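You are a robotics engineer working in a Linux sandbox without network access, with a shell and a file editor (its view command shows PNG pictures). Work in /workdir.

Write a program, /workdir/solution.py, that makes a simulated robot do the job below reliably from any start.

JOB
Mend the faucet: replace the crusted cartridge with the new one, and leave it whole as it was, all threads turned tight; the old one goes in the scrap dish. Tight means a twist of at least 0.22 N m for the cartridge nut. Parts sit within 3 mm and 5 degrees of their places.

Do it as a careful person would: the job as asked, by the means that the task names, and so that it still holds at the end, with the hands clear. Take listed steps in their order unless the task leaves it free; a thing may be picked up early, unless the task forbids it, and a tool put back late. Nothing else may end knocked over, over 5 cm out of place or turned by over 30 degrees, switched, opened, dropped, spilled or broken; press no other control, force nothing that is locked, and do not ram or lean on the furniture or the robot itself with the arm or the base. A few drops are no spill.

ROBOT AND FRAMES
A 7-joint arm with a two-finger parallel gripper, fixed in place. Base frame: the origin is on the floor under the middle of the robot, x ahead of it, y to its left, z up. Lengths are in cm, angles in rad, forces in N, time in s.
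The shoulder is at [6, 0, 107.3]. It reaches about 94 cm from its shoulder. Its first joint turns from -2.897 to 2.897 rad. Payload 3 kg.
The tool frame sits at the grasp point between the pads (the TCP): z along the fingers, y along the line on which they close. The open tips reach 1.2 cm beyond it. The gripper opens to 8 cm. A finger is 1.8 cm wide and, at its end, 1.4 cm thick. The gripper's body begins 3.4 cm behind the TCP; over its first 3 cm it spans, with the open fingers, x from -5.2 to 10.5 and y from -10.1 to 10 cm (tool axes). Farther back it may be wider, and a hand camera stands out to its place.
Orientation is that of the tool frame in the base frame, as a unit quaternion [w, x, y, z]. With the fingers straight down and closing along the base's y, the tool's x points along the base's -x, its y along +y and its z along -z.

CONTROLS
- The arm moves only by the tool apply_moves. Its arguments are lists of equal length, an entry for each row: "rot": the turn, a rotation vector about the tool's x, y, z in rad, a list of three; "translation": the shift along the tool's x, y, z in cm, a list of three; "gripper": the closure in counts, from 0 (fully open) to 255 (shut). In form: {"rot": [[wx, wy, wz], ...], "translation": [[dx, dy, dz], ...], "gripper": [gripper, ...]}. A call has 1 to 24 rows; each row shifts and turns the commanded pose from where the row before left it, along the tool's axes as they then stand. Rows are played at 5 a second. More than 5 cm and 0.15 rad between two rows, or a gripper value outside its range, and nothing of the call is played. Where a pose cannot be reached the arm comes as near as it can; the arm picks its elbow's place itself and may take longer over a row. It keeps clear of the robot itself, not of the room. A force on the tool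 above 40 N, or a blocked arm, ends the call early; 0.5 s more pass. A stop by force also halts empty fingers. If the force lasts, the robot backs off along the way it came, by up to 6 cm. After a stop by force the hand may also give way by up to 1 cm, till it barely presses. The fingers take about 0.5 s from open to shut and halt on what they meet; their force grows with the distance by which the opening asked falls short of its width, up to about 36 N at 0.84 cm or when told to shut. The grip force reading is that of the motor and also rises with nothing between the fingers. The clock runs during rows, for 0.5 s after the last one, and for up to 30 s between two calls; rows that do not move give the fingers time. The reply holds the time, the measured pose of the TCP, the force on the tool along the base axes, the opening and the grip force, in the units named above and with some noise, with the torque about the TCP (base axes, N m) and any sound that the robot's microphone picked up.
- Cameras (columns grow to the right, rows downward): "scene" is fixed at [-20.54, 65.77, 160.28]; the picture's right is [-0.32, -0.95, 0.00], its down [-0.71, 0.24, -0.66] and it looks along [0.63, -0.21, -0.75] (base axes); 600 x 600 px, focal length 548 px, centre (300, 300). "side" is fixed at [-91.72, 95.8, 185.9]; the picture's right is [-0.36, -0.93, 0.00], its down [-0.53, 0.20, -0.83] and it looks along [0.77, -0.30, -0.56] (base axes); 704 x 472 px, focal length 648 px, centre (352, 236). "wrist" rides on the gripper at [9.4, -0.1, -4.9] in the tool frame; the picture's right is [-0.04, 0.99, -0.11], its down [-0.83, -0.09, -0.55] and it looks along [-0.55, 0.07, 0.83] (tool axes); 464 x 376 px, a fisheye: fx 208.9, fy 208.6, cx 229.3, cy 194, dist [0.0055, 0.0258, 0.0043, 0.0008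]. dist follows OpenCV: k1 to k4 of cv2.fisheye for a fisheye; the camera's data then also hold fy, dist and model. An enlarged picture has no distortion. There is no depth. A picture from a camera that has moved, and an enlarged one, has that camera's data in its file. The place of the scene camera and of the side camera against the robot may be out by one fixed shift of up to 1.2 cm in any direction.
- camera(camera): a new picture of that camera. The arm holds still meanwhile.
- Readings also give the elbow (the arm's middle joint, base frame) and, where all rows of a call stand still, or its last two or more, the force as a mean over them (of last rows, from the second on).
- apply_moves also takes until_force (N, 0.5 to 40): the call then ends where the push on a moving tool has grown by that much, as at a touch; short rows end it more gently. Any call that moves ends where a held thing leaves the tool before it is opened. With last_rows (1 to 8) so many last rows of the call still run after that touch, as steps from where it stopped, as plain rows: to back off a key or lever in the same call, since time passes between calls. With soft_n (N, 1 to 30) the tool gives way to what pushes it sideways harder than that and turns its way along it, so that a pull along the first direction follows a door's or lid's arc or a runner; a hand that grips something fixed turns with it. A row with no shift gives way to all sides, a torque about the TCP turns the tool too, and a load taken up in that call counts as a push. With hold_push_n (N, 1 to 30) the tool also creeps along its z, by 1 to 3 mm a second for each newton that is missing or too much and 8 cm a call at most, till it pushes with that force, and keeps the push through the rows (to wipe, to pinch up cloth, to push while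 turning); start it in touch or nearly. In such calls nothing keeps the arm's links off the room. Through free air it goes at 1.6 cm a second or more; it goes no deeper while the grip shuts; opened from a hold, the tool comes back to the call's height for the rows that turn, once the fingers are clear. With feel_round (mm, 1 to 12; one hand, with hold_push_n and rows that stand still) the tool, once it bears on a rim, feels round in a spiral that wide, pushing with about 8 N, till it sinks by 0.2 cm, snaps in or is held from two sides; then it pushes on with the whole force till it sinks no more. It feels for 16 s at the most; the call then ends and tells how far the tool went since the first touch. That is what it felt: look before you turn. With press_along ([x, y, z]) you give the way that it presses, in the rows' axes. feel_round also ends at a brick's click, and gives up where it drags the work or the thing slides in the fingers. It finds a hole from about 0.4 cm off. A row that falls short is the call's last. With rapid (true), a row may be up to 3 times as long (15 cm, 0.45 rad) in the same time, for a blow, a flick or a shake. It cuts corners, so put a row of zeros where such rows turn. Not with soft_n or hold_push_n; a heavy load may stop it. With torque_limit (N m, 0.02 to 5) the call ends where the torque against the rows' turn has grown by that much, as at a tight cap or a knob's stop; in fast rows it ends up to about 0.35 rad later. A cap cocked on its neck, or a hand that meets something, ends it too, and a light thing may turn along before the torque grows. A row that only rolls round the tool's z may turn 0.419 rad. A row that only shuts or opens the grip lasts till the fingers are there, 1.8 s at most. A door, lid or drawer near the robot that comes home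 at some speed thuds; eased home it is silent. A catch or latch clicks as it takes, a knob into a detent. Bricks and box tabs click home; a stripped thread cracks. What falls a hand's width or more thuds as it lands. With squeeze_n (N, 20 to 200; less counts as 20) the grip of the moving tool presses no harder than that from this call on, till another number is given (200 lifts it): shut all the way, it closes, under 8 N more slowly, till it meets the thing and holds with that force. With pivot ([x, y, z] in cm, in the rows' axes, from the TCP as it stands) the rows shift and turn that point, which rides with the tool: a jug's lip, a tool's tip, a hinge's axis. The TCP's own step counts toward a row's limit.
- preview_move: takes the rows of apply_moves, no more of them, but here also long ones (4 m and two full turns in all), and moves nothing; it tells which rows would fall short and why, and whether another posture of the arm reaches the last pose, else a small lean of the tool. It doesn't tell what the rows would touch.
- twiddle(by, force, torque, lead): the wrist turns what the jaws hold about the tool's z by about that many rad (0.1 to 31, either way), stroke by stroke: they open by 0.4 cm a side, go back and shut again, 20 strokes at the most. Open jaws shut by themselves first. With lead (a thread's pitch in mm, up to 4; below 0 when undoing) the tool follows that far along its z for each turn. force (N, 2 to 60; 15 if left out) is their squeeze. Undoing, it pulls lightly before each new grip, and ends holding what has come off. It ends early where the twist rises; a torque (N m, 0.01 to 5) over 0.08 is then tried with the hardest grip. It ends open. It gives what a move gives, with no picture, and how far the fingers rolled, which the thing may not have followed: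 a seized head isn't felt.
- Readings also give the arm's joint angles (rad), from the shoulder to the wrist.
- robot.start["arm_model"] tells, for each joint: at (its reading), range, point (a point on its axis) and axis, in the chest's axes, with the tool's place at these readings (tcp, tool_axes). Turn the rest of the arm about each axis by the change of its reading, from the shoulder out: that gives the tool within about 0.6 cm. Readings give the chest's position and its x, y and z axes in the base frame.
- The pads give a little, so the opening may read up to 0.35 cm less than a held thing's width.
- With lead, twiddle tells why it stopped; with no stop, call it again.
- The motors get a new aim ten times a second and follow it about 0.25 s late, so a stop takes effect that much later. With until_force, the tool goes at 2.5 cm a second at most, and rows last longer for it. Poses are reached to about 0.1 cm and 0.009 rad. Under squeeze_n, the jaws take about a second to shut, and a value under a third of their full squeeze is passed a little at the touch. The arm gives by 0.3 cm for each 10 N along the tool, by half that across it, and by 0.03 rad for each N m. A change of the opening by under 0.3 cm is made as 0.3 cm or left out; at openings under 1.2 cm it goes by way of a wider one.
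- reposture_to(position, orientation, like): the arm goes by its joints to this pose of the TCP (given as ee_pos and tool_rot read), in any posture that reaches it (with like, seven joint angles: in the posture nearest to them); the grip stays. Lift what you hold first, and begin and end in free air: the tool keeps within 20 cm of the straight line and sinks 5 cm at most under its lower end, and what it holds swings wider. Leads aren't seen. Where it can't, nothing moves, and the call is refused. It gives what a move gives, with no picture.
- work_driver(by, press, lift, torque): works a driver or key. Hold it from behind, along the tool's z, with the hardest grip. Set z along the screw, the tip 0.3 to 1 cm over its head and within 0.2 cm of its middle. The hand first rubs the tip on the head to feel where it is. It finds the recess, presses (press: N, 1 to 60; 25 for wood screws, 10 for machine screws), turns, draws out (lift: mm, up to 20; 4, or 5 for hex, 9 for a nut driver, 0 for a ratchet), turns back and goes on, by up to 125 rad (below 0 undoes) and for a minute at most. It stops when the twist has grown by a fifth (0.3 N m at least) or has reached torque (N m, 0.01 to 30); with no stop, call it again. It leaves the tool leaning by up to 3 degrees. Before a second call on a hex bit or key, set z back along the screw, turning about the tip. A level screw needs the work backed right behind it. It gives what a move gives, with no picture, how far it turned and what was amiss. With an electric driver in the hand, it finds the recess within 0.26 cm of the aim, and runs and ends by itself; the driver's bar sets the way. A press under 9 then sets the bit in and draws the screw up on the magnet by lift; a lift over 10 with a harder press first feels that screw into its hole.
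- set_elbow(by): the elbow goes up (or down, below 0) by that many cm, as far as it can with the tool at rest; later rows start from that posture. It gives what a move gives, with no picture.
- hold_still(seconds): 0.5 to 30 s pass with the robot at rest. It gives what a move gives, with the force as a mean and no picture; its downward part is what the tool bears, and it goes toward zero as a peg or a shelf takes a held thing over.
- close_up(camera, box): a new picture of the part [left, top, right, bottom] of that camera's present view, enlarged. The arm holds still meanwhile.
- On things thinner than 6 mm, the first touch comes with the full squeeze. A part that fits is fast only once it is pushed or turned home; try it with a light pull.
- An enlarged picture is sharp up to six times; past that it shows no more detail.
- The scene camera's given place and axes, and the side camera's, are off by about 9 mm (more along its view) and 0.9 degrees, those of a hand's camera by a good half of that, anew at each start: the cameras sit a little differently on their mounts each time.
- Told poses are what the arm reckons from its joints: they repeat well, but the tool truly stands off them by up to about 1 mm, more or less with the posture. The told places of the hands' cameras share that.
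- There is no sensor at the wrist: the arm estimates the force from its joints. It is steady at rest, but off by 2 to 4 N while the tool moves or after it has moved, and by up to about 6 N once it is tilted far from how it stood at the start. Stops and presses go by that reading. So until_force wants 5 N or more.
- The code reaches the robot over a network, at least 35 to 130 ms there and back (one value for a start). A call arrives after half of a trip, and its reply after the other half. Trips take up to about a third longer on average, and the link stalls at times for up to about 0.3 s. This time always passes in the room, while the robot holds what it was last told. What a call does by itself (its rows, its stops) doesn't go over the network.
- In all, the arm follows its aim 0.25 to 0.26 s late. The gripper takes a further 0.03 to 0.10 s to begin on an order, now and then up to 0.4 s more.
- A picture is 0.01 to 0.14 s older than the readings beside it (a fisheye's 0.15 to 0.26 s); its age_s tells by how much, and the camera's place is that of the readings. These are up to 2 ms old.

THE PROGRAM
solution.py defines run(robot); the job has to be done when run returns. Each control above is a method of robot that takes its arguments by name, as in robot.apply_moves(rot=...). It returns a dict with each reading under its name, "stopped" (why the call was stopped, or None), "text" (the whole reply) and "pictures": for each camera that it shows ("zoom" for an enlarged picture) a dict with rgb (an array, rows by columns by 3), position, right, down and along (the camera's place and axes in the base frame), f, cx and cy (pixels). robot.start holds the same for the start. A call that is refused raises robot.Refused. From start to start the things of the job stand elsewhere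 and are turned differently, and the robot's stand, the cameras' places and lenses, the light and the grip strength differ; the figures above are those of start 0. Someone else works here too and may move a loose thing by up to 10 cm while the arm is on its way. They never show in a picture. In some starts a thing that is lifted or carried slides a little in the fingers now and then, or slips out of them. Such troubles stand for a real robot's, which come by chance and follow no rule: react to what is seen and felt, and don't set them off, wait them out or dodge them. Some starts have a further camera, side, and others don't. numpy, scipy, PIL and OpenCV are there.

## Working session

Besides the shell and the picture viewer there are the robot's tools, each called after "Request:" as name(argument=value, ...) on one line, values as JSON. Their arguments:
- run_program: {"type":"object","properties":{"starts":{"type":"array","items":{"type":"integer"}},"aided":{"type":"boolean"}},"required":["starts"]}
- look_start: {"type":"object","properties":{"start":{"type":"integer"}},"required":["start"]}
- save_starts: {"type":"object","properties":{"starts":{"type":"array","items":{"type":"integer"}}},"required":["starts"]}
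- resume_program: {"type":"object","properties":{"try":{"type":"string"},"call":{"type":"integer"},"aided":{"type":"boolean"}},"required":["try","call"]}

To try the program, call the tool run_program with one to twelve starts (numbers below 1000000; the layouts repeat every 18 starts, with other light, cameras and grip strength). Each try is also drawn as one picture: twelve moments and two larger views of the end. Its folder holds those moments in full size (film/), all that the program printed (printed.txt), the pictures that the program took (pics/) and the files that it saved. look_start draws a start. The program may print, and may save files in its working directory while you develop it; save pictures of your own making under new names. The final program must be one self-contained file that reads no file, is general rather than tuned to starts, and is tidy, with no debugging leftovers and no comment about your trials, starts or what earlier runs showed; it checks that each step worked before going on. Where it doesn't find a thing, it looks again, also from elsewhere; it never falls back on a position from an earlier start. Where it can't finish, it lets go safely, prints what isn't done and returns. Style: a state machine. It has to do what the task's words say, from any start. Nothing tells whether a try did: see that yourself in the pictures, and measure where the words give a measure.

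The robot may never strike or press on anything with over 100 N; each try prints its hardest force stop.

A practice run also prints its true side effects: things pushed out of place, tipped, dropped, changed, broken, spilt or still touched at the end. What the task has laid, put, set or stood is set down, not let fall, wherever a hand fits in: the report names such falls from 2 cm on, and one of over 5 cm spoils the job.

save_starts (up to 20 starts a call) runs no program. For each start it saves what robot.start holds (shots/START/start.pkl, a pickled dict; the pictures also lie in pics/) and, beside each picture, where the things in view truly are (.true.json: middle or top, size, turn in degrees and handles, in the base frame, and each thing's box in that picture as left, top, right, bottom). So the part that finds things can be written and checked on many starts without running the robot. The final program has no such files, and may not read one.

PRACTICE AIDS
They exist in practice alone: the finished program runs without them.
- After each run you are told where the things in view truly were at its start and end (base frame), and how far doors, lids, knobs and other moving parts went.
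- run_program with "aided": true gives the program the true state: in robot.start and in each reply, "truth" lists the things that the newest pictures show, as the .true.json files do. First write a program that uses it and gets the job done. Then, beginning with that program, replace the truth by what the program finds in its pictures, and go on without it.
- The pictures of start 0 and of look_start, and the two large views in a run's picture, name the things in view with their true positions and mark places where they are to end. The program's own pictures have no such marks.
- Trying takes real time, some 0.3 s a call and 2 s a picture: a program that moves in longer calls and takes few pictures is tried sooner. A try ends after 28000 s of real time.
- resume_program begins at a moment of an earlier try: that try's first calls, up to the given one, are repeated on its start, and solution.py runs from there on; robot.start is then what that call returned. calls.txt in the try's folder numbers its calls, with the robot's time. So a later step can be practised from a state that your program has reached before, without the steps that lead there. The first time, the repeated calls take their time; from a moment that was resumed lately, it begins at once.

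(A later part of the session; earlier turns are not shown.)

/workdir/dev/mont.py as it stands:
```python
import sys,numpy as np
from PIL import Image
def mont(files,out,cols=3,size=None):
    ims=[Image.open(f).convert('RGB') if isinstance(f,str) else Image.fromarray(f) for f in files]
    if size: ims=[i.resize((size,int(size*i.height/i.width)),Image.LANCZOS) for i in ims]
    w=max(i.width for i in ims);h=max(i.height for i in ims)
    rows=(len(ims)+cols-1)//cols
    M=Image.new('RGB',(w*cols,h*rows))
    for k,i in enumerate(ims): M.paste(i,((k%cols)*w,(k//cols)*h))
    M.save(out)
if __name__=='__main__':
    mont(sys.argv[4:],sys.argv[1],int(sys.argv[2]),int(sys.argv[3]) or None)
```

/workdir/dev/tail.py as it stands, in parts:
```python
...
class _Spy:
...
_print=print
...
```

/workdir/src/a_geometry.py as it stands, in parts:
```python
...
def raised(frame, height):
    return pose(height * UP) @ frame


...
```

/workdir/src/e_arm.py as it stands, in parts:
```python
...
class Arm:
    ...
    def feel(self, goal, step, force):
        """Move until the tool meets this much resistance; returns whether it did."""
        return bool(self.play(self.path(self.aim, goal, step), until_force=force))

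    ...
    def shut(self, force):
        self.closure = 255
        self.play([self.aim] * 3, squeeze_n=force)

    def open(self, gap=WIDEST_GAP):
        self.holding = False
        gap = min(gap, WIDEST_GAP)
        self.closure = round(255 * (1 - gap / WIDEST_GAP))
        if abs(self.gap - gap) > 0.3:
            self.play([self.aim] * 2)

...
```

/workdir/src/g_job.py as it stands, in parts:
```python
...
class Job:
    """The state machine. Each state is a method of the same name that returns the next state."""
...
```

```bash
cd /workdir && cat src/c_vision.py src/d_finding.py
```

```text
# ------------------------------------------------------------------ vision

EDGE_BINS = 12


class Mount:
    """How a camera truly sits, relative to where its data say it does."""

    def __init__(self):
        self.error = pose()


class View:
    """One picture with its camera, and the things (the hand) that block its sight."""

    def __init__(self, picture, mount=None, blockers=()):
        self.rgb = np.asarray(picture["rgb"])
        self.size = np.array(self.rgb.shape[1::-1])
        self.told = pose(picture["position"])
        self.told[:3, :3] = np.column_stack([picture[k] for k in ("right", "down", "along")])
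        self.focal = np.array([picture["f"], picture.get("fy", picture["f"])])
        self.centre = np.array([picture["cx"], picture["cy"]]) - 0.5
        self.fisheye = picture["dist"] if picture.get("model") == "fisheye" else None
        self.mount = mount or Mount()
        self.blockers = list(blockers)

    @property
    def frame(self):
        return self.told @ self.mount.error

    @property
    def eye(self):
        return self.frame[:3, 3]

    def lens(self, local):
        """Pixels of points given in the camera's own frame."""
        xy, z = local[..., :2], local[..., 2:]
        if self.fisheye is None:
            return self.centre + self.focal * xy / np.maximum(z, 1e-3)
        radius = np.linalg.norm(xy, axis=-1, keepdims=True) + 1e-9
        angle = np.arctan2(radius, z)
        bent = angle * np.polyval([*self.fisheye[::-1], 1], angle ** 2)
        return self.centre + self.focal * xy * bent / radius

    def project(self, points):
        return self.lens(placed(inverse(self.frame), points))

    def index(self, pixels):
        """Rows and columns of these pixels, and which of them lie in the picture."""
        whole = np.rint(np.clip(pixels, 0, self.size - 1)).astype(np.int32)
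        inside = ((whole > 1) & (whole < self.size - 2)).all(-1)
        if self.fisheye is not None:
            inside &= np.linalg.norm(pixels - self.centre, axis=-1) < 0.49 * self.size[0]
        return whole[..., 1], whole[..., 0], inside

    def sample(self, image, points):
        """The image's values where these points show, and which of them show at all."""
        rows, columns, inside = self.index(self.project(points))
        return image[rows, columns], inside

    def open_to(self, points, others=(), margin=0.15):
        """Which points are hidden neither by the hand nor by these other things."""
        free = np.ones(len(points), bool)
        for thing in (*self.blockers, *others):
            free &= ~thing.hides(points, self.eye, margin)
        return free

    @cached_property
    def tint(self):
        """How much redder and how much bluer than the green bench each pixel is."""
        tone = np.log(cv2.GaussianBlur(self.rgb.astype(np.float32), (0, 0), 1.2) + 8)
        tint = tone[..., [0, 2]] - tone[..., 1:2]
        steps = np.arange(-0.6, 0.07, 0.02)
        pixels = tint.reshape(-1, 2)
        counts = np.histogramdd(pixels, [steps] * 2, weights=np.clip(-pixels.sum(1), 0, 0.3) ** 2)
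        counts = ndimage.gaussian_filter(counts[0], 1)
        return tint - steps[list(np.unravel_index(counts.argmax(), counts.shape))] - 0.01

    @cached_property
    def colours(self):
        """Masks of the pixels that look like the bench, stand out from it, are red, or blue."""
        redder, bluer = self.tint[..., 0], self.tint[..., 1]
        bench = np.hypot(redder, bluer) < 0.11
        grey = np.log(cv2.GaussianBlur(self.rgb.mean(2), (0, 0), 1.0) + 10)
        contrast = cv2.morphologyEx(grey, cv2.MORPH_GRADIENT, np.ones((5, 5), np.uint8))
        return {"bench": bench, "other": ~bench, "odd": ~bench | (contrast > 0.25),
                "red": redder > 0.7, "blue": (bluer > 0.35) & (redder < 0)}

    @cached_property
    def edges(self):
        """Edge points, and for each direction and pixel the nearest one that runs that way."""
        tone = np.log(cv2.GaussianBlur(self.rgb.astype(np.float32), (0, 0), 1.0) + 25)
        grey = tone.mean(2, keepdims=True)
        hue = cv2.GaussianBlur(tone - grey, (0, 0), 0.7)
        tone = np.dstack([grey, hue])
        gx, gy = (cv2.Sobel(tone, cv2.CV_32F, *d, scale=1 / 8) for d in ((1, 0), (0, 1)))
        xx, yy, xy = (gx * gx).sum(2), (gy * gy).sum(2), (gx * gy).sum(2)
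        angle = 0.5 * np.arctan2(2 * xy, xx - yy)
        strength = np.sqrt((xx + yy + np.hypot(xx - yy, 2 * xy)) / 2)
        floor = max(2.6 * np.percentile(strength[strength > 0], 35), 0.007)
        grain = cv2.medianBlur(np.minimum(200 * strength / floor, 250).astype(np.uint8), 15)
        floor = floor * np.maximum(grain / 100, 1)
        normal = np.dstack([np.cos(angle), np.sin(angle)])
        slope = (normal * np.minimum(strength / floor * 100, 30000)[..., None]).astype(np.int16)
        thin = cv2.Canny(slope[..., 0].copy(), slope[..., 1].copy(), 100, 200, L2gradient=True)
        rows, columns = np.nonzero(thin)
        n = normal[rows, columns]
        before, on, after = (
            ndimage.map_coordinates(strength, [rows + k * n[:, 1], columns + k * n[:, 0]],
                                    order=1, mode="nearest") for k in (-1, 0, 1))
        offset = (after - before) / np.maximum(2 * (2 * on - before - after), 1e-6)
        points = np.c_[columns, rows] + np.clip(offset, -0.7, 0.7)[:, None] * n
        points = np.vstack([points, [-1e4, -1e4]])
        nearest = np.full((EDGE_BINS, *thin.shape), len(points) - 1, np.int32)
        for k in range(EDGE_BINS):
            off_course = np.abs(wrap(2 * (angle[rows, columns] - k * math.pi / EDGE_BINS))) / 2
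            chosen = np.flatnonzero(off_course < 0.3)
            if len(chosen):
                blank = np.ones(thin.shape, np.uint8)
                blank[rows[chosen], columns[chosen]] = 0
                labels = cv2.distanceTransformWithLabels(blank, cv2.DIST_L2, 5,
                                                         labelType=cv2.DIST_LABEL_PIXEL)[1]
                nearest[k] = chosen[labels - 1]
        return points, nearest

    def match(self, shape, frames, every=1):
        """Pair the shape's outline, in each of these frames, with the picture's edges."""
        relative = inverse(self.frame) @ frames
        edge, along, outward, weight = shape.outline(inverse(relative)[..., :3, 3], every)
        local = placed(relative, edge)
        pixels = self.lens(local)
        run = self.lens(placed(relative, edge + 0.02 * along)) - pixels
        normal = unit(run[..., ::-1] * [-1, 1])
        angle = np.arctan2(normal[..., 1], normal[..., 0])
        bins = np.rint(angle * EDGE_BINS / math.pi).astype(np.int32) % EDGE_BINS
        rows, columns, inside = self.index(pixels)
        points, nearest = self.edges
        depth = local[..., 2] if self.fisheye is None else np.linalg.norm(local, axis=-1)
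        return Match(edge, outward, pixels, normal, points[nearest[bins, rows, columns]],
                     np.abs(depth) / self.focal[0], weight, inside)


@dataclass
class Match:
    edge: np.ndarray        # outline points in the shape's frame
    outward: np.ndarray     # the shape's normals there
    pixels: np.ndarray      # where the points would show
    normal: np.ndarray
    found: np.ndarray       # the nearest edge point that runs the same way
    pixel_size: np.ndarray
    weight: np.ndarray
    inside: np.ndarray

    def closeness(self, tolerance):
        miss = np.linalg.norm(self.found - self.pixels, axis=-1)
        return np.exp(-0.5 * miss ** 2 / ((tolerance / self.pixel_size) ** 2 + 1))

    def misses(self, view, frames, scale=1.0):
        """By how many cm the outline would lie beside its edges with the shape in these frames."""
        pixels = view.project(placed(frames, self.edge * scale))
        return ((pixels - self.found) * self.normal).sum(-1) * self.pixel_size


def rough_scores(shape, frames, views, tolerance, marks=130):
    """For many frames at once, the share of the outline that the pictures bear out."""
    every = max(1, round(len(shape.marks) / marks))
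    scores = np.zeros(len(frames))
    for start in range(0, len(frames), 1000):
        for view in views:
            m = view.match(shape, frames[start:start + 1000], every)
            hits = (m.weight * m.inside * m.closeness(tolerance)).sum(-1)
            scores[start:start + 1000] += hits / (m.weight.sum(-1) + 1e-6)
    return scores / len(views)


def visible_match(shape, frame, view, others):
    """A match in which hidden parts of the outline carry no weight."""
    m = view.match(shape, frame)
    eye = placed(inverse(frame), view.eye[None])[0]
    m.weight = (m.weight * m.inside * ~shape.hides(m.edge, eye)
                * view.open_to(placed(frame, m.edge), others, margin=-0.04))
    return m


def score(shape, frame, views, others=(), tolerance=0.05):
    """The share of the visible outline that lies on edges in the pictures."""
    matches = [visible_match(shape, frame, view, others) for view in views]
    hits = sum((m.weight * m.closeness(tolerance)).sum() for m in matches)
    return hits / max(sum(m.weight.sum() for m in matches), 10)


def nudged(frame, step):
    """The frame shifted and turned about its own origin, along the outer axes."""
    origin = pose(frame[..., :3, 3])
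    return origin @ pose(step[..., :3], step[..., 3:]) @ inverse(origin) @ frame


def refine(shape, frame, views, freedom, others, tolerances):
    """Least-squares fit of the outline to the edges.

    freedom is how far each of the frame's six coordinates may be off.
    """
    free = np.flatnonzero(freedom)
    prior, total = np.asarray(freedom)[free] ** -2.0, np.zeros(6)
    for tolerance in tolerances:
        matches = [visible_match(shape, frame, view, others) for view in views]
        weight = np.concatenate([m.weight * m.closeness(tolerance) for m in matches]) / 0.1 ** 2
        trials = nudged(frame, np.vstack([np.zeros(6), 1e-4 * np.eye(6)[free]]))
        misses = np.hstack([m.misses(view, trials) for view, m in zip(views, matches)])
        slope = (misses[1:] - misses[0]) / 1e-4
        step = np.zeros(6)
        step[free] = -np.linalg.solve(slope * weight @ slope.T + np.diag(prior),
                                      slope @ (weight * misses[0]) + prior * total[free])
        total += step
        frame = nudged(frame, step)
    return frame


def colour_share(points, frames, views, colour):
    """For each frame, the share of its points in view that show this colour."""
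    hits, seen = np.zeros(len(frames)), np.zeros(len(frames))
    for start in range(0, len(frames), 5000):
        batch = slice(start, start + 5000)
        for view in views:
            shows, inside = view.sample(view.colours[colour], placed(frames[batch], points))
            hits[batch] += (shows & inside).sum(-1)
            seen[batch] += inside.sum(-1)
    return hits / np.maximum(seen, 0.5 * len(points))


def belief(shape, frame, views, others=(), tolerance=0.05):
    """Like score, but the edges that the thing would cover must be missing as well.

    Chrome that mirrors the bench can't be told from it, so edges missing there count less.
    """
    thing, hits, total = Thing("", shape, frame), 0.0, 0.0
    for view in views:
        m = visible_match(shape, frame, view, others)
        hit = m.weight * m.closeness(tolerance)
        faint = (shape.chrome & (m.outward @ frame[2, :3] < 0.25)
                 & view.sample(view.colours["bench"], placed(frame, m.edge))[0])
        hits += hit.sum()
        total += (m.weight - 0.6 * faint * (m.weight - hit)).sum()
        for other in others:
            if thing.hides(other.skin, view.eye, 0.0).any():
                rest = [o for o in others if o is not other]
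                m = visible_match(other.shape, other.frame, view, rest)
                covered = m.weight * thing.hides(placed(other.frame, m.edge), view.eye, -0.2)
                hits += (covered * (1 - m.closeness(tolerance / 2))).sum() / 2
                total += covered.sum() / 2
    return hits / max(total, 0.15 * len(shape.marks))


def spread_over(places, frames):
    """Every one of these frames, shifted to every one of these places."""
    return (pose(places)[:, None] @ frames).reshape(-1, 4, 4)


def headings(count, span=2 * math.pi):
    return pose(turn=np.outer(np.arange(count) * span / count, UP))


def search(shape, guesses, views, spread, tolerance, others=(), final=0.05):
    """Let the likeliest guesses climb toward the edges; returns the best belief and frame.

    spread is about how far, in each of the six coordinates, the nearest guess may be off.
    """
    dice = np.random.default_rng(0)
    frames = guesses[np.argsort(-rough_scores(shape, guesses, views, tolerance, marks=70))[:64]]
    for keep, shrink in ((48, 1.0), (32, 0.8), (16, 0.6), (8, 0.4), (5, 0.3)):
        steps = dice.normal(size=(len(frames), 24, 6)) * spread * shrink * 0.7
        steps[:, 0] = 0
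        brood = nudged(frames[:, None], steps)
        scores = rough_scores(shape, brood.reshape(-1, 4, 4), views, tolerance * shrink)
        scores = scores.reshape(len(frames), -1)
        frames = brood[np.arange(len(frames)), scores.argmax(1)][np.argsort(-scores.max(1))[:keep]]
    ladder = np.geomspace(max(0.6 * tolerance, final), final, 6)
    frames = [refine(shape, f, views, spread, others, ladder) for f in frames]
    return max(((belief(shape, f, views, others, final), f) for f in frames), key=first)


# ----------------------------------------------------------------- finding

BENCH_HEIGHTS = np.arange(66.0, 83.0, 4.0)
# How far a part may be off along x, y and z, and about x and y.
PLAY_IN_SEAT = (0.05, 0.05, 0.2, 0.01, 0.01)
PLAY_ON_TOP = (0.3, 0.3, 0, 0, 0)


def likeliest(frames, shares, count):
    return frames[np.argsort(-shares)[:count]]


def find_faucet(views, places, spread):
    """The whole faucet: a wooden board with bare bench round it, and the right outline."""
    ring = np.array([level(a) for a in np.arange(16) * math.pi / 8])
    frames = pose(places)
    shares = (colour_share(4.3 * ring + BOARD_TOP * UP, frames, views, "other")
              * colour_share(10 * ring, frames, views, "bench")
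              - colour_share(3 * ring, frames, views, "red"))
    guesses = spread_over(likeliest(places, shares, 250), headings(36))
    return search(FAUCET.scaled(USUAL_SIZE), guesses, views, (0.8, 0.8, spread, 0, 0, 0.1), 0.6,
                  final=0.15)


def measure_faucet(views, rough, mount):
    """Fit the faucet's frame, its size factor and the camera's seat to all these pictures.

    Until the seat is known the pictures disagree, so each one is first matched by itself.
    """
    spread = np.array([2, 2, 2, 0.05, 0.03] + [0.35, 0.35, 0.7] + [0.008] * 3)
    alone = np.array([0.8, 0.8, 1.0, 0.01, 0.01, 0.03])
    guesses = nudged(rough, np.random.default_rng(0).normal(size=(1500, 6)) * alone)
    frames = [search(FAUCET.scaled(USUAL_SIZE), guesses, [view], alone / 2, 0.5)[1]
              for view in views]

    def apply(values):
        mount.error = pose(values[5:8], values[8:])
        return nudged(rough, np.r_[values[:3], values[3] * UP]), USUAL_SIZE + values[4]

    def misses(values):
        frame, scale = apply(values)
        return np.concatenate([values / spread] + [w * m.misses(view, frame, scale / size) / 0.1
                                                   for view, m, w in zip(views, matches, weights)])

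    fitted, size = np.zeros(len(spread)), USUAL_SIZE
    for tolerance in (0.06, 0.2, 0.15, 0.1, 0.08, 0.06, 0.05, 0.04, 0.04):
        matches = [visible_match(FAUCET.scaled(size), f, v, ()) for f, v in zip(frames, views)]
        weights = [np.sqrt(m.weight * m.closeness(tolerance)) for m in matches]
        fitted = least_squares(misses, fitted, x_scale=spread, loss="soft_l1", f_scale=2).x
        faucet, size = apply(fitted)
        frames = [faucet] * len(views)
    return faucet, size


def find_leaflet(views, middle, others):
    """The leaflet: a leaning sheet whose foot stands on bare bench."""
    across = np.linspace(-18, 18, 7)
    sheet = placed(LEAFLET_FACE, np.array([(x, y, 0) for x in across for y in (-12.5, 0)]))
    bare = np.array([(x, -2.5, 0) for x in (-24, *across, 24)] + [(-24, 1, 0), (24, 1, 0)])
    places = disc(middle, 50, 2.0)
    ring = np.array([4 * level(a) for a in np.arange(8) * math.pi / 4])
    on_border = np.abs(colour_share(ring, pose(places), views, "bench") - 0.5) < 0.3
    frames = spread_over(places[on_border], headings(60))
    frames = frames[((frames[:, :3, 3] - middle) * frames[:, :3, 1]).sum(1) > 0]
    shares = (colour_share(sheet, frames, views, "other")
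              * colour_share(bare, frames, views, "bench"))
    return search(LEAFLET, likeliest(frames, shares, 1500), views, (1.5, 1.5, 0, 0, 0, 0.06), 1.2,
                  others, final=0.3)


def find_dish(views, middle, radius, others):
    places = disc(middle, radius, 1.0)
    shares = colour_share(disc(1.5 * UP, 4.5, 1.5), pose(places), views, "red")
    if shares.max() < 0.3:
        return 0.0, None
    guesses = spread_over(likeliest(places, shares, 40), headings(18, math.pi))
    return search(DISH, guesses, views, (0.6, 0.6, 0, 0, 0, 0.1), 0.6, others, final=0.2)


def resting_frames(part, place, height):
    """For each face of the part, the frames in which it may lie on it near this place."""
    counts = (1, 24, 1) if part.kind.is_round else (24,) * 4
    for quarter, count in enumerate(counts):
        droop = LEVER_DROOP if part.kind is LEVER_KIND and quarter % 2 else 0
        face = (pose(turn=(0, droop, 0)) @ pose(turn=(quarter * math.pi / 2, 0, 0))
                @ pose(-part.centre))
        sides = part.shape.solids[0].half[0]
        face[2, 3] += sides if quarter % 2 else -placed(face, part.shape.skin)[:, 2].min()
        yield spread_over(disc((*place[:2], height), 4.2, 0.7), headings(count) @ face)


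def tumbled_frames(part, place, scatter, count=15000):
    """Frames for a part that has come to rest near a place, turned any way."""
    dice = np.random.default_rng(0)
    turns = Rotation.from_quat(dice.normal(size=(count, 4))).as_rotvec()
    return pose(place + dice.normal(size=(count, 3)) * scatter, turns) @ pose(-part.centre)


def find_part(part, views, place, height, others):
    """A part near a place: upright, in its seat, or however it may have fallen."""
    shape, turn = part.shape, 0 if part.kind.is_round else 0.1
    on_faucet = place[2] > height + 6

    def best(guesses, spread, tolerance, handicap):
        seen, frame = search(shape, guesses, views, spread, tolerance, others)
        if part.kind is CARTRIDGE_KIND:
            frame = max(frame @ headings(36), key=lambda f: score(shape, f, views, others))
            frame = refine(shape, frame, views, spread, others, (0.08, 0.05, 0.04))
            seen = belief(shape, frame, views, others)
        skin = placed(frame, shape.skin)
        gaps = [skin[:, 2].min() - height]
        if not on_faucet:
            gaps += [other.distance(skin).min() / 2 for other in others]
        return seen - handicap + min(0.0, min(gaps) + 0.2), frame

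    if on_faucet:
        seated = spread_over(np.outer(np.arange(0, part.kind.entry, 0.15), UP),
                             part.seat @ headings(36 if turn else 1))
        found = [best(seated, (*PLAY_IN_SEAT, turn), 0.2, 0.0)]
        tumbled = tumbled_frames(part, place, (0.8, 0.8, 1.2))
    else:
        found = [best(frames, (0.3, 0.3, 0.06, 0.005, 0.005, 0.1), 0.3, 0.0)
                 for frames in resting_frames(part, place, height)]
        tumbled = tumbled_frames(part, place + 0.5 * UP, (1.5, 1.5, 0.5))
    if max(found, key=first)[0] < 0.78:
        leaning = np.repeat([frame for _, frame in found], 16, axis=0)
        found += [best(guesses, (0.5,) * 3 + (0.15,) * 3, 0.5, 0.06)
                  for guesses in (leaning, tumbled)]
    return max(found, key=first)
```

```bash
cd /workdir && cat dev/v.sh dev/tail.py dev/mkresume.py dev/build.sh; ls dev; ls runs/044_start115
```

```text
#!/bin/sh
# v.sh RUN FROM_REGEX NLINES [all]
awk "/$2/{f=1} f" /workdir/runs/$1/log.txt | { if [ -z "$4" ]; then grep -v "^      "; else cat; fi; } | grep -v "search<best.*b=0.[0-4]" | sed -e 's/j7=.*cy=[-0-9.None]*//; s/apply_m t=//; s/ n=[0-9]* [0-9.]*s / /; s/^ *//; s/search<//' | cut -c1-135 | head -$3


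# ======== development recorder ========
import faulthandler, pickle, sys, time as _t
_T0=_t.time()
_LOG=open('log.txt','w'); _REC=[]; _J=[None]
def _log(*a):
    print(*a,file=_LOG); _LOG.flush()
def _f(F): return 'None' if F is None else f"({F[0,3]:.2f},{F[1,3]:.2f},{F[2,3]:.2f}) y{math.degrees(heading(F)):.1f} t{math.degrees(tilt(F)):.1f}"
class _Spy:
    def __init__(s,r): s._r=r; s.start=r.start; s.Refused=r.Refused; s.truth={}; s.n=0; s.pics=0; s._see(r.start)
    def _see(s,r):
        for t in r.get('truth') or []: s.truth[t['name']]=t
    def __getattr__(s,name):
        def f(**k):
            faulthandler.dump_traceback_later(240,exit=True,file=_LOG)
            if _t.time()-_T0>1500: raise SystemExit('too long')
            r=getattr(s._r,name)(**k); s.n+=1; s._see(r)
            if r.get('pictures'): s.pics+=1
            if name not in('hold_still','camera','close_up','preview_move'):
                o={a:b for a,b in k.items() if a not in('rot','translation','gripper')}
                _log(f"      {s.n} {name[:7]} t={r['time_s']} n={len(k.get('rot',[]))} {o or ''} p={r['ee_pos']} F={r['force']} gap={r['finger_gap']} j7={r['joint angles'][6]} j3={r['joint angles'][2]} cy={s.truth.get('new cartridge',{}).get('yaw')}",r.get('heard') or '',r.get('fingers rolled') or '',(r['stopped'] or '')[:70])
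            return r
        return f
def _true(name):
    for k,t in _J[0].robot.truth.items():
        if name in k and 'centre' in t:
            c=np.array(t['centre']); y=math.radians(t['yaw'])
            if name=='lever' and t['tilt']<5: c=c-(t['size'][0]-t['size'][1])/2*level(y)
            return f"TRUE ({c[0]:.2f},{c[1]:.2f},{t['foot_top_z'][0]}) y{t['yaw']} t{t['tilt']}"
    return ''
_search=search
def search(shape,guesses,views,*a,**k):
    t=_t.time(); r=_search(shape,guesses,views,*a,**k)
    _log(f"    search<{sys._getframe(1).f_code.co_name} pic{_J[0].robot.pics} b={r[0]:.2f} {_f(r[1])} n={len(guesses)} {_t.time()-t:.1f}s",_true(_J[0].part.name) if _J[0].steps else '')
    _REC.append(('fit',sys._getframe(1).f_code.co_name,_J[0].part.name if _J[0].steps else '',[v._id for v in views],r,{t.name:t.frame for t in _J[0].bench.things()} if _J[0].bench else {},_J[0].bench.size if _J[0].bench else 1,_J[0].arm.mount.error))
    return r
_init=View.__init__
def _vinit(s,picture,mount=None,blockers=()):
    _init(s,picture,mount,blockers); s._id=len(_REC); j=_J[0]
    p=dict(picture); p['rgb']=cv2.imencode('.jpg',s.rgb,[1,98,7,0x111111])[1]
    _REC.append(('view',p,(j.arm.frame,j.arm.gap) if blockers else None,dict(j.robot.truth) if j else {}))
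View.__init__=_vinit
def _wrap(name):
    f=getattr(Job,name)
    def g(s):
        _log(f"{name.upper()} n={s.robot.n}",*((s.part.name,_f(s.part.frame),_true(s.part.name)) if s.steps else ()))
        try: r=f(s)
        except Exception as e: _log('  !!',repr(e)); raise
        if name=='measure':
            b=s.bench; _log('  MEASURED',_f(b.body.frame),f'size {b.size:.3f} lever {11.6*b.size:.2f}',np.round(s.arm.mount.error[:3,3],2),_true('shroud'),s.robot.truth.get('faucet scrap',{}).get('top'),s.robot.truth.get('faucet lever',{}).get('size'),s.robot.truth.get('faucet lever',{}).get('foot_top_z'),'\n  leaflet',_f(None if b.leaflet.frame is None else b.leaflet.frame@pose((0,9.5,0))),_true('leaflet'),'\n  dish',_f(b.dish.frame),'new',_f(b.new.frame),_true('new'))
        return r
    setattr(Job,name,g)
for _s in State:
    if _s is not State.END: _wrap(_s.name.lower())
_print=print
def print(*a,**k):
    if k or not str(a[0]).startswith('The ') or 'mended' in a[0]: _print(*a,**k)
def run(robot):
    t=_t.time(); j=_J[0]=Job(_Spy(robot))
    try: j.run()
    finally:
        pickle.dump(_REC,open('rec.pkl','wb')); print('calls',j.robot.n,'pics',j.robot.pics,'real',round(_t.time()-t))
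# usage: mkresume.py RUN FIT_INDEX NSTEPS STATE > dev/x1.py
import pickle,sys
R=pickle.load(open(f'/workdir/runs/{sys.argv[1]}/rec.pkl','rb')); f=[r for r in R if r[0]=='fit'][int(sys.argv[2])]
F={k:v.tolist() for k,v in f[5].items()}; F[f[2]]=f[4][1].tolist()
print(f'''
_F={F}
def _survey(j):
    b=j.bench=Bench(j.arm,np.array(_F['faucet body']),{f[6]}); j.arm.mount.error=np.array({f[7].tolist()}); b.inland[:]=20
    for t in (b.lever,b.shroud,b.nut,b.old,b.new,b.dish,b.leaflet): t.frame=np.array(_F[t.name])
    c=[b.lever,b.shroud,b.nut]
    j.steps=([(p,Goal.BENCH) for p in c]+[(b.old,Goal.DISH)]+[(p,Goal.SEAT) for p in [b.new,*c[::-1]]])[-{sys.argv[3]}:]
    return State.{sys.argv[4]}
Job.survey=_survey
_run=run
def run(robot):
    robot.start['pictures']=robot.camera(camera='wrist')['pictures']; _run(robot)
''')
#!/bin/sh
cd /workdir && cat src/[a-z]_*.py "$@" > solution.py && python3 -c "import ast;ast.parse(open('solution.py').read())" && wc -l solution.py
a.png
build.sh
c16.py
col.py
cyc.py
dims.py
e1.py
e2.py
e3.py
e4.py
ed.py
fit2.py
fitdims.py
lib0.py
load.py
m0.png
m1.png
m2.png
mkresume.py
mont.py
summ.sh
t1.py
t2.py
t3.py
t4.py
t5.py
t6.py
t7.py
t8.py
tail.py
v.sh
x1.py
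x2.py
calls.txt
film
film.png
log.txt
pics
printed.txt
rec.pkl
solution.py
```

```bash
cd /workdir && cat runs/044_start115/printed.txt; grep -n "twiddle\|UNSCREW\|!!\|set_elb" runs/044_start115/log.txt | cut -c1-260
```

```text
unscrew (cartridge nut): it doesn't come off its thread
unscrew (cartridge nut): it doesn't come off its thread
unscrew (cartridge nut): the hand has wandered off the thread's axis
The faucet is mended.
calls 406 pics 65 real 799
102:UNSCREW n=92 cartridge nut (25.88,53.97,80.26) y-48.7 t0.6 TRUE (26.00,54.00,80.3) y-49.0 t0
103:      93 twiddle t=221.8 n=0 {'by': -28, 'lead': -1.5, 'force': 30} p=[25.85, 54.06, 82.76] F=[2.4, -2.0, 1.6] gap=7.1 j7=-3.283 j3=0.944 cy=115.0  -16.232 
104:      94 set_elb t=223.4 n=0 {'by': 20} p=[25.86, 54.04, 82.79] F=[3.2, 1.2, 0.9] gap=7.1 j7=-3.629 j3=0.382 cy=115.0   
105:      95 twiddle t=276.3 n=0 {'by': -28, 'lead': -1.5, 'force': 30} p=[25.89, 53.97, 83.02] F=[1.1, -2.2, 1.0] gap=6.97 j7=-1.134 j3=0.443 cy=115.0  -7.295 it turns too hard, or the strokes slip, at about 0.80 N m
106:      96 set_elb t=277.5 n=0 {'by': 20} p=[25.89, 53.99, 82.98] F=[2.0, -2.0, -0.3] gap=6.97 j7=-1.248 j3=0.246 cy=115.0   
107:      97 twiddle t=339.1 n=0 {'by': -28, 'lead': -1.5, 'force': 50, 'torque': 1.0} p=[25.93, 53.9, 83.62] F=[1.9, -2.2, 1.3] gap=7.1 j7=-3.332 j3=0.909 cy=115.0  -11.868 
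108:  !! Trouble("it doesn't come off its thread")
114:      103 set_elb t=347.6 n=0 {'by': 20} p=[25.86, 53.93, 99.39] F=[0.7, -1.5, -0.1] gap=8.0 j7=-3.623 j3=1.056 cy=115.0   
117:      108 set_elb t=354.4 n=0 {'by': 20} p=[25.78, 59.96, 95.63] F=[1.2, -2.0, -1.1] gap=8.0 j7=-3.082 j3=0.356 cy=115.0   
134:UNSCREW n=125 cartridge nut (25.88,53.93,80.79) y-48.7 t0.1 TRUE (26.00,54.00,80.8) y159.0 t0
135:      126 twiddle t=443.5 n=0 {'by': -28, 'lead': -1.5, 'force': 30} p=[25.9, 53.93, 83.55] F=[3.4, -0.7, 0.3] gap=7.19 j7=-3.341 j3=0.904 cy=115.0  -12.758 
136:      127 set_elb t=445.0 n=0 {'by': 20} p=[25.91, 53.9, 83.59] F=[2.0, 0.7, -1.0] gap=7.19 j7=-3.622 j3=0.459 cy=115.0   
137:      128 twiddle t=513.4 n=0 {'by': -28, 'lead': -1.5, 'force': 30} p=[25.9, 53.99, 84.17] F=[2.9, -1.4, -1.1] gap=6.94 j7=-3.421 j3=0.892 cy=115.0  -12.584 
138:      129 set_elb t=514.6 n=0 {'by': 20} p=[25.89, 53.99, 84.17] F=[-0.4, -1.1, -1.0] gap=6.94 j7=-3.62 j3=0.579 cy=115.0   
139:      130 twiddle t=538.3 n=0 {'by': -28, 'lead': -1.5, 'force': 30} p=[25.83, 53.95, 84.53] F=[1.1, 0.4, 0.6] gap=0.78 j7=-0.913 j3=0.124 cy=115.0  -0.017 the grip shut on nothing
140:  !! Trouble("it doesn't come off its thread")
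168:UNSCREW n=160 cartridge nut (25.84,53.93,80.77) y-48.7 t0.1 TRUE (26.00,54.00,80.8) y159.0 t0
169:      161 twiddle t=648.6 n=0 {'by': -28, 'lead': -1.5, 'force': 30} p=[27.09, 53.78, 83.17] F=[0.3, 0.5, -0.8] gap=7.19 j7=-1.44 j3=0.545 cy=115.0  -9.25 
170:  !! Trouble("the hand has wandered off the thread's axis")
178:      171 set_elb t=663.8 n=0 {'by': 20} p=[25.82, 59.96, 95.62] F=[2.4, -1.3, 0.0] gap=7.97 j7=-3.004 j3=0.55 cy=115.0   
195:UNSCREW n=188 cartridge nut (25.84,53.96,80.80) y-48.7 t0.3 TRUE (25.90,54.00,80.8) y162.0 t0
196:      189 twiddle t=700.6 n=0 {'by': -28, 'lead': -1.5, 'force': 30} p=[25.85, 53.98, 83.26] F=[2.0, -0.8, -0.1] gap=4.68 j7=-3.405 j3=0.771 cy=115.0  -2.967 it has come off its thread and is still held
204:      195 set_elb t=709.1 n=0 {'by': 20} p=[25.86, 53.92, 90.17] F=[2.6, 0.5, 0.1] gap=4.68 j7=-3.55 j3=0.813 cy=115.0   
296:      278 set_elb t=870.2 n=0 {'by': 20} p=[25.91, 54.05, 88.82] F=[3.3, -0.8, 0.0] gap=8.0 j7=-2.548 j3=0.305 cy=-48.0   
359:      333 twiddle t=1032.7 n=0 {'by': 24, 'force': 30, 'lead': 1.5, 'torque': 0.38} p=[25.91, 53.94, 82.23] F=[3.2, 0.1, 1.2] gap=7.13 j7=2.075 j3=-0.565 cy=-49.0  18.5 
360:      334 set_elb t=1033.7 n=0 {'by': 20} p=[25.91, 53.94, 82.23] F=[3.2, 0.1, 1.2] gap=7.13 j7=2.075 j3=-0.565 cy=-49.0   
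361:      335 twiddle t=1057.8 n=0 {'by': 24, 'force': 30, 'lead': 1.5, 'torque': 0.38} p=[25.82, 53.99, 82.16] F=[2.6, -0.1, -1.4] gap=6.97 j7=0.867 j3=-0.159 cy=-49.0  2.356 the twist at the wrist rose to the torque asked for
```

```bash
cd /workdir && grep -h "twiddle" runs/044_start1*/log.txt | sed -e 's/ n=0//; s/F=\[[^]]*\]//' | cut -c1-220
```

```text
      97 twiddle t=224.0 {'by': -28, 'lead': -1.5, 'force': 30} p=[20.71, 52.6, 83.21]  gap=4.62 j7=-3.414 j3=1.005 cy=90.0  -16.232 it has come off its thread and is still held
      213 twiddle t=495.8 {'by': 24, 'force': 30, 'lead': 1.5, 'torque': 0.38} p=[20.73, 52.61, 82.3]  gap=7.22 j7=2.079 j3=-0.342 cy=-36.0  18.326 
      214 twiddle t=522.4 {'by': 24, 'force': 30, 'lead': 1.5, 'torque': 0.38} p=[20.77, 52.56, 82.32]  gap=7.13 j7=0.717 j3=0.052 cy=-36.0  2.356 the twist at the wrist rose to the torque asked for
      176 twiddle t=370.4 {'by': -28, 'lead': -1.5, 'force': 30} p=[37.11, 64.03, 83.99]  gap=7.4 j7=-3.231 j3=0.731 cy=-84.0  -15.882 
      178 twiddle t=427.6 {'by': -28, 'lead': -1.5, 'force': 30} p=[37.09, 64.08, 84.75]  gap=4.94 j7=-3.255 j3=0.668 cy=-84.0  -9.442 it has come off its thread and is still held
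      314 twiddle t=726.3 {'by': 24, 'force': 30, 'lead': 1.5, 'torque': 0.38} p=[37.1, 64.0, 83.82]  gap=7.4 j7=1.922 j3=-0.134 cy=-50.0  17.977 
      315 twiddle t=761.5 {'by': 24, 'force': 30, 'lead': 1.5, 'torque': 0.38} p=[37.14, 63.97, 83.74]  gap=7.37 j7=-1.052 j3=0.489 cy=-50.0  3.648 the twist at the wrist rose to the torque asked for
      158 twiddle t=319.4 {'by': -28, 'lead': -1.5, 'force': 30} p=[26.62, 61.0, 83.7]  gap=7.36 j7=-3.365 j3=0.899 cy=7.0  -16.232 
      160 twiddle t=338.9 {'by': -28, 'lead': -1.5, 'force': 30} p=[26.61, 61.0, 84.24]  gap=4.85 j7=-3.484 j3=0.696 cy=7.0  -3.142 it has come off its thread and is still held
      303 twiddle t=654.4 {'by': 24, 'force': 30, 'lead': 1.5, 'torque': 0.38} p=[26.58, 61.05, 83.52]  gap=7.22 j7=0.454 j3=0.098 cy=-37.0  17.471 the twist at the wrist rose to the torque asked for
      93 twiddle t=221.8 {'by': -28, 'lead': -1.5, 'force': 30} p=[25.85, 54.06, 82.76]  gap=7.1 j7=-3.283 j3=0.944 cy=115.0  -16.232 
      95 twiddle t=276.3 {'by': -28, 'lead': -1.5, 'force': 30} p=[25.89, 53.97, 83.02]  gap=6.97 j7=-1.134 j3=0.443 cy=115.0  -7.295 it turns too hard, or the strokes slip, at about 0.80 N m
      97 twiddle t=339.1 {'by': -28, 'lead': -1.5, 'force': 50, 'torque': 1.0} p=[25.93, 53.9, 83.62]  gap=7.1 j7=-3.332 j3=0.909 cy=115.0  -11.868 
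      126 twiddle t=443.5 {'by': -28, 'lead': -1.5, 'force': 30} p=[25.9, 53.93, 83.55]  gap=7.19 j7=-3.341 j3=0.904 cy=115.0  -12.758 
      128 twiddle t=513.4 {'by': -28, 'lead': -1.5, 'force': 30} p=[25.9, 53.99, 84.17]  gap=6.94 j7=-3.421 j3=0.892 cy=115.0  -12.584 
      130 twiddle t=538.3 {'by': -28, 'lead': -1.5, 'force': 30} p=[25.83, 53.95, 84.53]  gap=0.78 j7=-0.913 j3=0.124 cy=115.0  -0.017 the grip shut on nothing
      161 twiddle t=648.6 {'by': -28, 'lead': -1.5, 'force': 30} p=[27.09, 53.78, 83.17]  gap=7.19 j7=-1.44 j3=0.545 cy=115.0  -9.25 
      189 twiddle t=700.6 {'by': -28, 'lead': -1.5, 'force': 30} p=[25.85, 53.98, 83.26]  gap=4.68 j7=-3.405 j3=0.771 cy=115.0  -2.967 it has come off its thread and is still held
      333 twiddle t=1032.7 {'by': 24, 'force': 30, 'lead': 1.5, 'torque': 0.38} p=[25.91, 53.94, 82.23]  gap=7.13 j7=2.075 j3=-0.565 cy=-49.0  18.5 
      335 twiddle t=1057.8 {'by': 24, 'force': 30, 'lead': 1.5, 'torque': 0.38} p=[25.82, 53.99, 82.16]  gap=6.97 j7=0.867 j3=-0.159 cy=-49.0  2.356 the twist at the wrist rose to the torque asked for
      96 twiddle t=219.4 {'by': -28, 'lead': -1.5, 'force': 30} p=[37.39, 60.72, 82.93]  gap=4.6 j7=-3.33 j3=0.787 cy=158.0  -16.057 it has come off its thread and is still held
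      93 twiddle t=194.6 {'by': -28, 'lead': -1.5, 'force': 30} p=[38.38, 50.84, 82.75]  gap=4.72 j7=-3.409 j3=0.822 cy=-30.0  -13.09 it has come off its thread and is still held
      243 twiddle t=512.7 {'by': 24, 'force': 30, 'lead': 1.5, 'torque': 0.38} p=[38.46, 50.88, 82.14]  gap=7.1 j7=0.4 j3=-0.058 cy=-49.0  17.034 the twist at the wrist rose to the torque asked for
      90 twiddle t=207.8 {'by': -28, 'lead': -1.5, 'force': 30} p=[61.57, 36.78, 83.99]  gap=6.93 j7=-3.485 j3=0.717 cy=2.0  -16.057 
      92 twiddle t=240.0 {'by': -28, 'lead': -1.5, 'force': 30} p=[61.54, 36.74, 84.63]  gap=4.54 j7=-3.344 j3=0.634 cy=2.0  -6.109 it has come off its thread and is still held
      230 twiddle t=527.8 {'by': 24, 'force': 30, 'lead': 1.5, 'torque': 0.38} p=[61.58, 36.76, 83.59]  gap=7.04 j7=2.082 j3=-0.34 cy=-75.0  18.326 
      231 twiddle t=551.4 {'by': 24, 'force': 30, 'lead': 1.5, 'torque': 0.38} p=[61.54, 36.74, 83.54]  gap=7.02 j7=0.487 j3=0.023 cy=-75.0  2.339 the twist at the wrist rose to the torque asked for
      93 twiddle t=220.1 {'by': -28, 'lead': -1.5, 'force': 30} p=[34.13, 54.29, 84.18]  gap=7.33 j7=-3.386 j3=0.862 cy=6.0  -16.232 
      95 twiddle t=265.3 {'by': -28, 'lead': -1.5, 'force': 30} p=[34.11, 54.32, 85.18]  gap=4.69 j7=-3.44 j3=0.81 cy=6.0  -7.33 it has come off its thread and is still held
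      239 twiddle t=576.5 {'by': 24, 'force': 30, 'lead': 1.5, 'torque': 0.38} p=[34.11, 54.31, 83.77]  gap=7.23 j7=-0.836 j3=0.396 cy=-45.0  15.499 the twist at the wrist rose to the torque asked for
      94 twiddle t=221.9 {'by': -28, 'lead': -1.5, 'force': 30} p=[16.51, 59.7, 83.1]  gap=7.27 j7=-3.286 j3=0.927 cy=100.0  -16.057 
      96 twiddle t=241.1 {'by': -28, 'lead': -1.5, 'force': 30} p=[16.54, 59.61, 83.73]  gap=4.76 j7=-3.498 j3=0.602 cy=100.0  -3.142 it has come off its thread and is still held
      210 twiddle t=504.0 {'by': 24, 'force': 30, 'lead': 1.5, 'torque': 0.38} p=[16.53, 59.62, 82.89]  gap=7.34 j7=2.072 j3=-0.405 cy=-31.0  18.326 
      212 twiddle t=530.6 {'by': 24, 'force': 30, 'lead': 1.5, 'torque': 0.38} p=[16.5, 59.69, 82.83]  gap=7.29 j7=1.028 j3=-0.056 cy=-32.0  2.234 the twist at the wrist rose to the torque asked for
      92 twiddle t=221.2 {'by': -28, 'lead': -1.5, 'force': 30} p=[58.11, 33.56, 83.57]  gap=7.26 j7=-3.503 j3=0.773 cy=-70.0  -16.232 
      94 twiddle t=254.7 {'by': -28, 'lead': -1.5, 'force': 30} p=[58.07, 33.58, 84.12]  gap=4.74 j7=-3.388 j3=0.695 cy=-70.0  -6.109 it has come off its thread and is still held
      430 twiddle t=876.9 {'by': 24, 'force': 30, 'lead': 1.5, 'torque': 0.38} p=[58.15, 33.58, 83.15]  gap=7.36 j7=2.073 j3=-0.482 cy=-82.0  18.326 
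      432 twiddle t=902.3 {'by': 24, 'force': 30, 'lead': 1.5, 'torque': 0.38} p=[58.12, 33.58, 83.13]  gap=7.17 j7=-0.681 j3=0.148 cy=-82.0  0.733 the twist at the wrist rose to the torque asked for
      95 twiddle t=220.0 {'by': -28, 'lead': -1.5, 'force': 30} p=[26.09, 63.51, 82.44]  gap=6.96 j7=-3.334 j3=0.85 cy=-156.0  -16.057 
      97 twiddle t=239.2 {'by': -28, 'lead': -1.5, 'force': 30} p=[26.03, 63.52, 82.99]  gap=4.55 j7=-3.461 j3=0.618 cy=-156.0  -3.142 it has come off its thread and is still held
      234 twiddle t=546.0 {'by': 24, 'force': 30, 'lead': 1.5, 'torque': 0.38} p=[26.1, 63.5, 82.5]  gap=7.03 j7=2.054 j3=-0.131 cy=-29.0  18.151 
      235 twiddle t=582.3 {'by': 24, 'force': 30, 'lead': 1.5, 'torque': 0.38} p=[26.09, 63.56, 82.39]  gap=6.85 j7=0.483 j3=0.248 cy=-29.0  5.428 the twist at the wrist rose to the torque asked for
```

```bash
cd /workdir && sed -n 92,103p runs/044_start115/log.txt | cut -c1-200; sed -n 108,134p runs/044_start115/log.txt | grep -v "^      " | cut -c1-160; cat > dev/x3.py <<'EOF'

def run(robot):
    robot.start['pictures']=robot.camera(camera='wrist')['pictures']
    j=_J[0]=Job(_Spy(robot)); arm=j.arm
    def say(t):
        r=robot.camera(camera='wrist')
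        n=[x for x in r.get('truth',[]) if 'nut' in x['name']]
        _print(t,arm.reading['ee_pos'],arm.reading['force'],arm.reading['moment'],arm.reading['finger_gap'],arm.reading['stopped'],[(x['centre'],x['yaw'],x['tilt']) for x in n])
    say('start')
    arm.open(5.4); arm.shut(28); say('shut')
    for f in (8,14,20):
        s=arm.feel(raised(arm.aim,1.2),0.15,f); say(f'pull {f}')
        if not s: break
EOF
dev/build.sh dev/tail.py dev/x3.py
```

```text
APPROACH n=83 cartridge nut (25.84,53.93,80.35) y-48.7 t0.0 TRUE (26.00,54.00,80.3) y-49.0 t0
      84 apply_m t=145.7 n=3  p=[55.88, 48.83, 88.73] F=[1.3, -0.1, 0.8] gap=7.84 j7=-0.62 j3=-0.012 cy=115.0   
      85 apply_m t=148.5 n=11  p=[25.79, 53.96, 88.87] F=[2.8, -2.0, 0.4] gap=7.84 j7=-0.168 j3=0.094 cy=115.0   
      86 apply_m t=150.8 n=7 {'until_force': 10} p=[25.83, 53.91, 84.79] F=[2.9, 0.1, -0.1] gap=7.84 j7=-0.161 j3=0.091 cy=115.0   
    search<confirm pic18 b=0.95 (25.88,53.97,80.26) y-48.7 t0.6 n=4 0.2s TRUE (26.00,54.00,80.3) y-49.0 t0
      89 apply_m t=153.4 n=2  p=[25.83, 53.9, 84.79] F=[2.9, 0.2, -0.1] gap=7.22 j7=-0.161 j3=0.091 cy=115.0   
      90 apply_m t=155.5 n=7 {'until_force': 8} p=[25.88, 53.99, 82.21] F=[2.0, 0.4, 1.2] gap=7.22 j7=-0.155 j3=0.089 cy=115.0   
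GRIP n=90 cartridge nut (25.88,53.97,80.26) y-48.7 t0.6 TRUE (26.00,54.00,80.3) y-49.0 t0
      91 apply_m t=156.7 n=2  p=[25.87, 53.99, 82.21] F=[2.0, 0.4, 1.2] gap=5.24 j7=-0.155 j3=0.089 cy=115.0   
      92 apply_m t=158.1 n=3 {'squeeze_n': 28} p=[25.89, 53.99, 82.21] F=[1.9, 0.3, 1.1] gap=4.68 j7=-0.155 j3=0.089 cy=115.0   
UNSCREW n=92 cartridge nut (25.88,53.97,80.26) y-48.7 t0.6 TRUE (26.00,54.00,80.3) y-49.0 t0
      93 twiddle t=221.8 n=0 {'by': -28, 'lead': -1.5, 'force': 30} p=[25.85, 54.06, 82.76] F=[2.4, -2.0, 1.6] gap=7.1 j7=-3.283 j3=0.944 cy=115.0  -16.232 
  !! Trouble("it doesn't come off its thread")
SEEK n=97 cartridge nut (25.88,53.97,80.26) y-48.7 t0.6 TRUE (26.00,54.00,80.8) y160.0 t0
    search<on_a_finger pic19 b=0.23 (27.85,55.07,87.13) y165.8 t1.0 n=16 0.2s TRUE (26.00,54.00,80.8) y160.0 t0
    search<best pic22 b=0.91 (25.84,53.93,80.81) y-48.7 t0.4 n=7 1.5s TRUE (26.00,54.00,80.8) y160.0 t0
VERIFY n=116 cartridge nut (25.84,53.93,80.81) y-48.7 t0.4 TRUE (26.00,54.00,80.8) y160.0 t0
APPROACH n=116 cartridge nut (25.84,53.93,80.81) y-48.7 t0.4 TRUE (26.00,54.00,80.8) y160.0 t0
    search<confirm pic23 b=0.97 (25.88,53.93,80.79) y-48.7 t0.1 n=4 0.5s TRUE (26.00,54.00,80.8) y160.0 t0
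GRIP n=123 cartridge nut (25.88,53.93,80.79) y-48.7 t0.1 TRUE (26.00,54.00,80.8) y160.0 t0
UNSCREW n=125 cartridge nut (25.88,53.93,80.79) y-48.7 t0.1 TRUE (26.00,54.00,80.8) y159.0 t0
1851 solution.py
```

Request:
resume_program(try="044_start115", call=96, aided=true)

```text
start 115: the program ran to its end; ended at 283 s after 7 calls; force stops 0; side effects: faucet nut is still touched; picture: runs/045_start115/film.png
truly, at the start (base frame, cm): new cartridge middle [10.5, 51.1, 76.6], turned 115.0 degrees; faucet shroud middle [26.0, 54.0, 81.4], turned -49.0 degrees; faucet lever middle [28.3, 51.4, 84.6], turned -49.0 degrees; faucet scrap top [45.2, 33.5, 73.8], turned -93.0 degrees
truly, at the end (base frame, cm): new cartridge middle [10.5, 51.1, 76.6], turned 115.0 degrees; cartridge nut middle [25.9, 54.0, 83.1], turned 160.0 degrees; faucet shroud middle [56.0, 48.8, 75.1], turned -50.0 degrees; faucet lever middle [11.1, 66.7, 74.7], turned -40.0 degrees; crusted cartridge middle [25.8, 53.9, 81.9], turned -49.0 degrees; faucet scrap top [45.2, 33.5, 73.8], turned -93.0 degrees; leaflet middle [38.1, 76.4, 86.4], turned -55.0 degrees; scrap dish middle [45.2, 33.5, 74.9], turned -93.0 degrees
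start [25.88, 54.0, 82.97] [2.0, -2.0, -0.3] [0.21, 0.21, -0.08] 6.97 None [([26.0, 54.0, 81.9], 160.0, 0)]
shut [25.88, 53.99, 82.97] [1.4, -1.8, 0.4] [0.14, 0.12, -0.13] 4.68 None [([26.0, 54.0, 81.9], 160.0, 0)]
pull 8 [25.85, 54.02, 84.19] [1.4, -1.8, -0.4] [0.26, 0.16, -0.04] 4.68 None [([25.9, 54.0, 83.1], 160.0, 0)]
```

```bash
cd /workdir && cat dev/load.py dev/t8.py; dev/v.sh 044_start116 "Dropped" 22
```

```text
import glob,pickle,json,sys,time
from PIL import Image
sys.path.insert(0,'/workdir/dev')
from mont import mont
for f in sorted(glob.glob('/workdir/src/[a-z]_*.py')): exec(compile(open(f).read(),f,'exec'))
np.set_printoptions(precision=3,suppress=True,linewidth=170)
def overlay(view,items,k=1,edges=True,others=()):
    im=cv2.resize(view.rgb,None,fx=k,fy=k,interpolation=cv2.INTER_CUBIC).copy()
    if edges:
        p=np.rint((view.edges[0][np.unique(view.edges[1])]+.5)*k-.5).astype(int).clip(0,np.array(im.shape[1::-1])-1); im[p[:,1],p[:,0]]=(255,255,255)
    for shape,frame in items:
        m=visible_match(shape,frame,view,others); c=m.closeness(.05)
        for p,w,cc in zip(m.pixels,m.weight,c):
            if w>0: cv2.circle(im,tuple(int(round((v+.5)*k-.5)) for v in p),2,(0,255,255) if cc>.5 else (255,0,0),-1)
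    return im
class Rec:
    def __init__(s,run):
        s.R=pickle.load(open(f'/workdir/runs/{run}/rec.pkl','rb')); s.mount=Mount(); s.c={}
        s.fits=[r for r in s.R if r[0]=='fit']; s.ids=[i for i,r in enumerate(s.R) if r[0]=='view' and r[2] is not None]
        s.mount.error=s.fits[-1][7]; s.size=s.fits[-1][6]
    def view(s,i):
        if i not in s.c:
            _,p,h,t=s.R[i]; p=dict(p); p['rgb']=cv2.imdecode(p['rgb'],1)
            v=s.c[i]=View(p,s.mount if h else None,[Thing('p',PALM,h[0]),Thing('f',fingers(h[1]),h[0])] if h else ()); v.truth=t; v.tool=h and h[0]
        return s.c[i]
    def pic(s,n): return s.view(s.ids[n-1])
    def shape(s,name):
        for k,v in (('lever',LEVER),('shroud',SHROUD),('nut',NUT),('cartridge',CARTRIDGE),('body',BODY)):
            if k in name: return v.scaled(s.size)
        return DISH if 'dish' in name else LEAFLET
    def things(s,fit,but=None): return [Thing(k,s.shape(k),f) for k,f in fit[5].items() if k!=but]
import pickle,sys,glob,math
for d in sys.argv[1:]:
    try: R=pickle.load(open(d+'/rec.pkl','rb'))
    except Exception: continue
    F=[r for r in R if r[0]=='fit']
    if not F or 'faucet body' not in F[-1][5]: continue
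    b=F[-1][5]['faucet body']; y0=math.degrees(math.atan2(b[1,0],b[0,0])); ys=[]
    for r in R:
        t=r[3].get('new cartridge') if r[0]=='view' else None
        if t and math.hypot(t['centre'][0]-b[0,3],t['centre'][1]-b[1,3])<0.4: ys.append(round(t['yaw']-y0))
    if ys: print(d[5:],ys)
!! Dropped('it slipped out of the fingers')
SEEK n=130 crusted cartridge (59.72,50.93,83.75) y-9.4 t0.5 TRUE (49.30,51.70,73.1) y-85.0 t90
best pic29 b=0.72 (52.49,52.11,74.92) y-85.4 t90.3 TRUE (49.30,51.70,73.1) y-85.0 t90
best pic29 b=0.64 (52.49,52.11,74.91) y94.6 t90.3 TRUE (49.30,51.70,73.1) y-85.0 t90
best pic29 b=0.72 (52.48,52.11,74.92) y-85.4 t90.3 TRUE (49.30,51.70,73.1) y-85.0 t90
best pic29 b=0.73 (52.49,52.12,74.94) y-91.9 t90.5 TRUE (49.30,51.70,73.1) y-85.0 t90
VERIFY n=159 crusted cartridge (52.49,52.11,74.92) y-85.4 t90.3 TRUE (49.30,51.70,73.1) y-85.0 t90
APPROACH n=159 crusted cartridge (52.49,52.11,74.92) y-85.4 t90.3 TRUE (49.30,51.70,73.1) y-85.0 t90
DRAG n=159 crusted cartridge (52.49,52.11,74.92) y-85.4 t90.3 TRUE (49.30,51.70,73.1) y-85.0 t90
!! Trouble('there is no room to move it')
SEEK n=159 crusted cartridge (52.49,52.11,74.92) y-85.4 t90.3 TRUE (49.30,51.70,73.1) y-85.0 t90
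best pic35 b=0.72 (52.50,52.13,74.93) y-85.4 t90.4 TRUE (49.30,51.70,73.1) y-85.0 t90
best pic35 b=0.63 (52.50,52.13,74.92) y94.6 t90.2 TRUE (49.30,51.70,73.1) y-85.0 t90
best pic35 b=0.71 (52.50,52.13,74.94) y-85.4 t90.4 TRUE (49.30,51.70,73.1) y-85.0 t90
best pic35 b=0.72 (52.51,52.13,74.95) y-91.6 t90.5 TRUE (49.30,51.70,73.1) y-85.0 t90
VERIFY n=187 crusted cartridge (52.50,52.13,74.93) y-85.4 t90.3 TRUE (49.30,51.70,73.1) y-85.0 t90
APPROACH n=187 crusted cartridge (52.50,52.13,74.93) y-85.4 t90.3 TRUE (49.30,51.70,73.1) y-85.0 t90
DRAG n=187 crusted cartridge (52.50,52.13,74.93) y-85.4 t90.3 TRUE (49.30,51.70,73.1) y-85.0 t90
!! Trouble('there is no room to move it')
SEEK n=187 crusted cartridge (52.50,52.13,74.93) y-85.4 t90.3 TRUE (49.30,51.70,73.1) y-85.0 t90
best pic41 b=0.73 (52.51,52.12,74.94) y-85.3 t90.6 TRUE (49.30,51.70,73.1) y-85.0 t90
best pic41 b=0.63 (52.50,52.12,74.91) y94.7 t90.1 TRUE (49.30,51.70,73.1) y-85.0 t90
```

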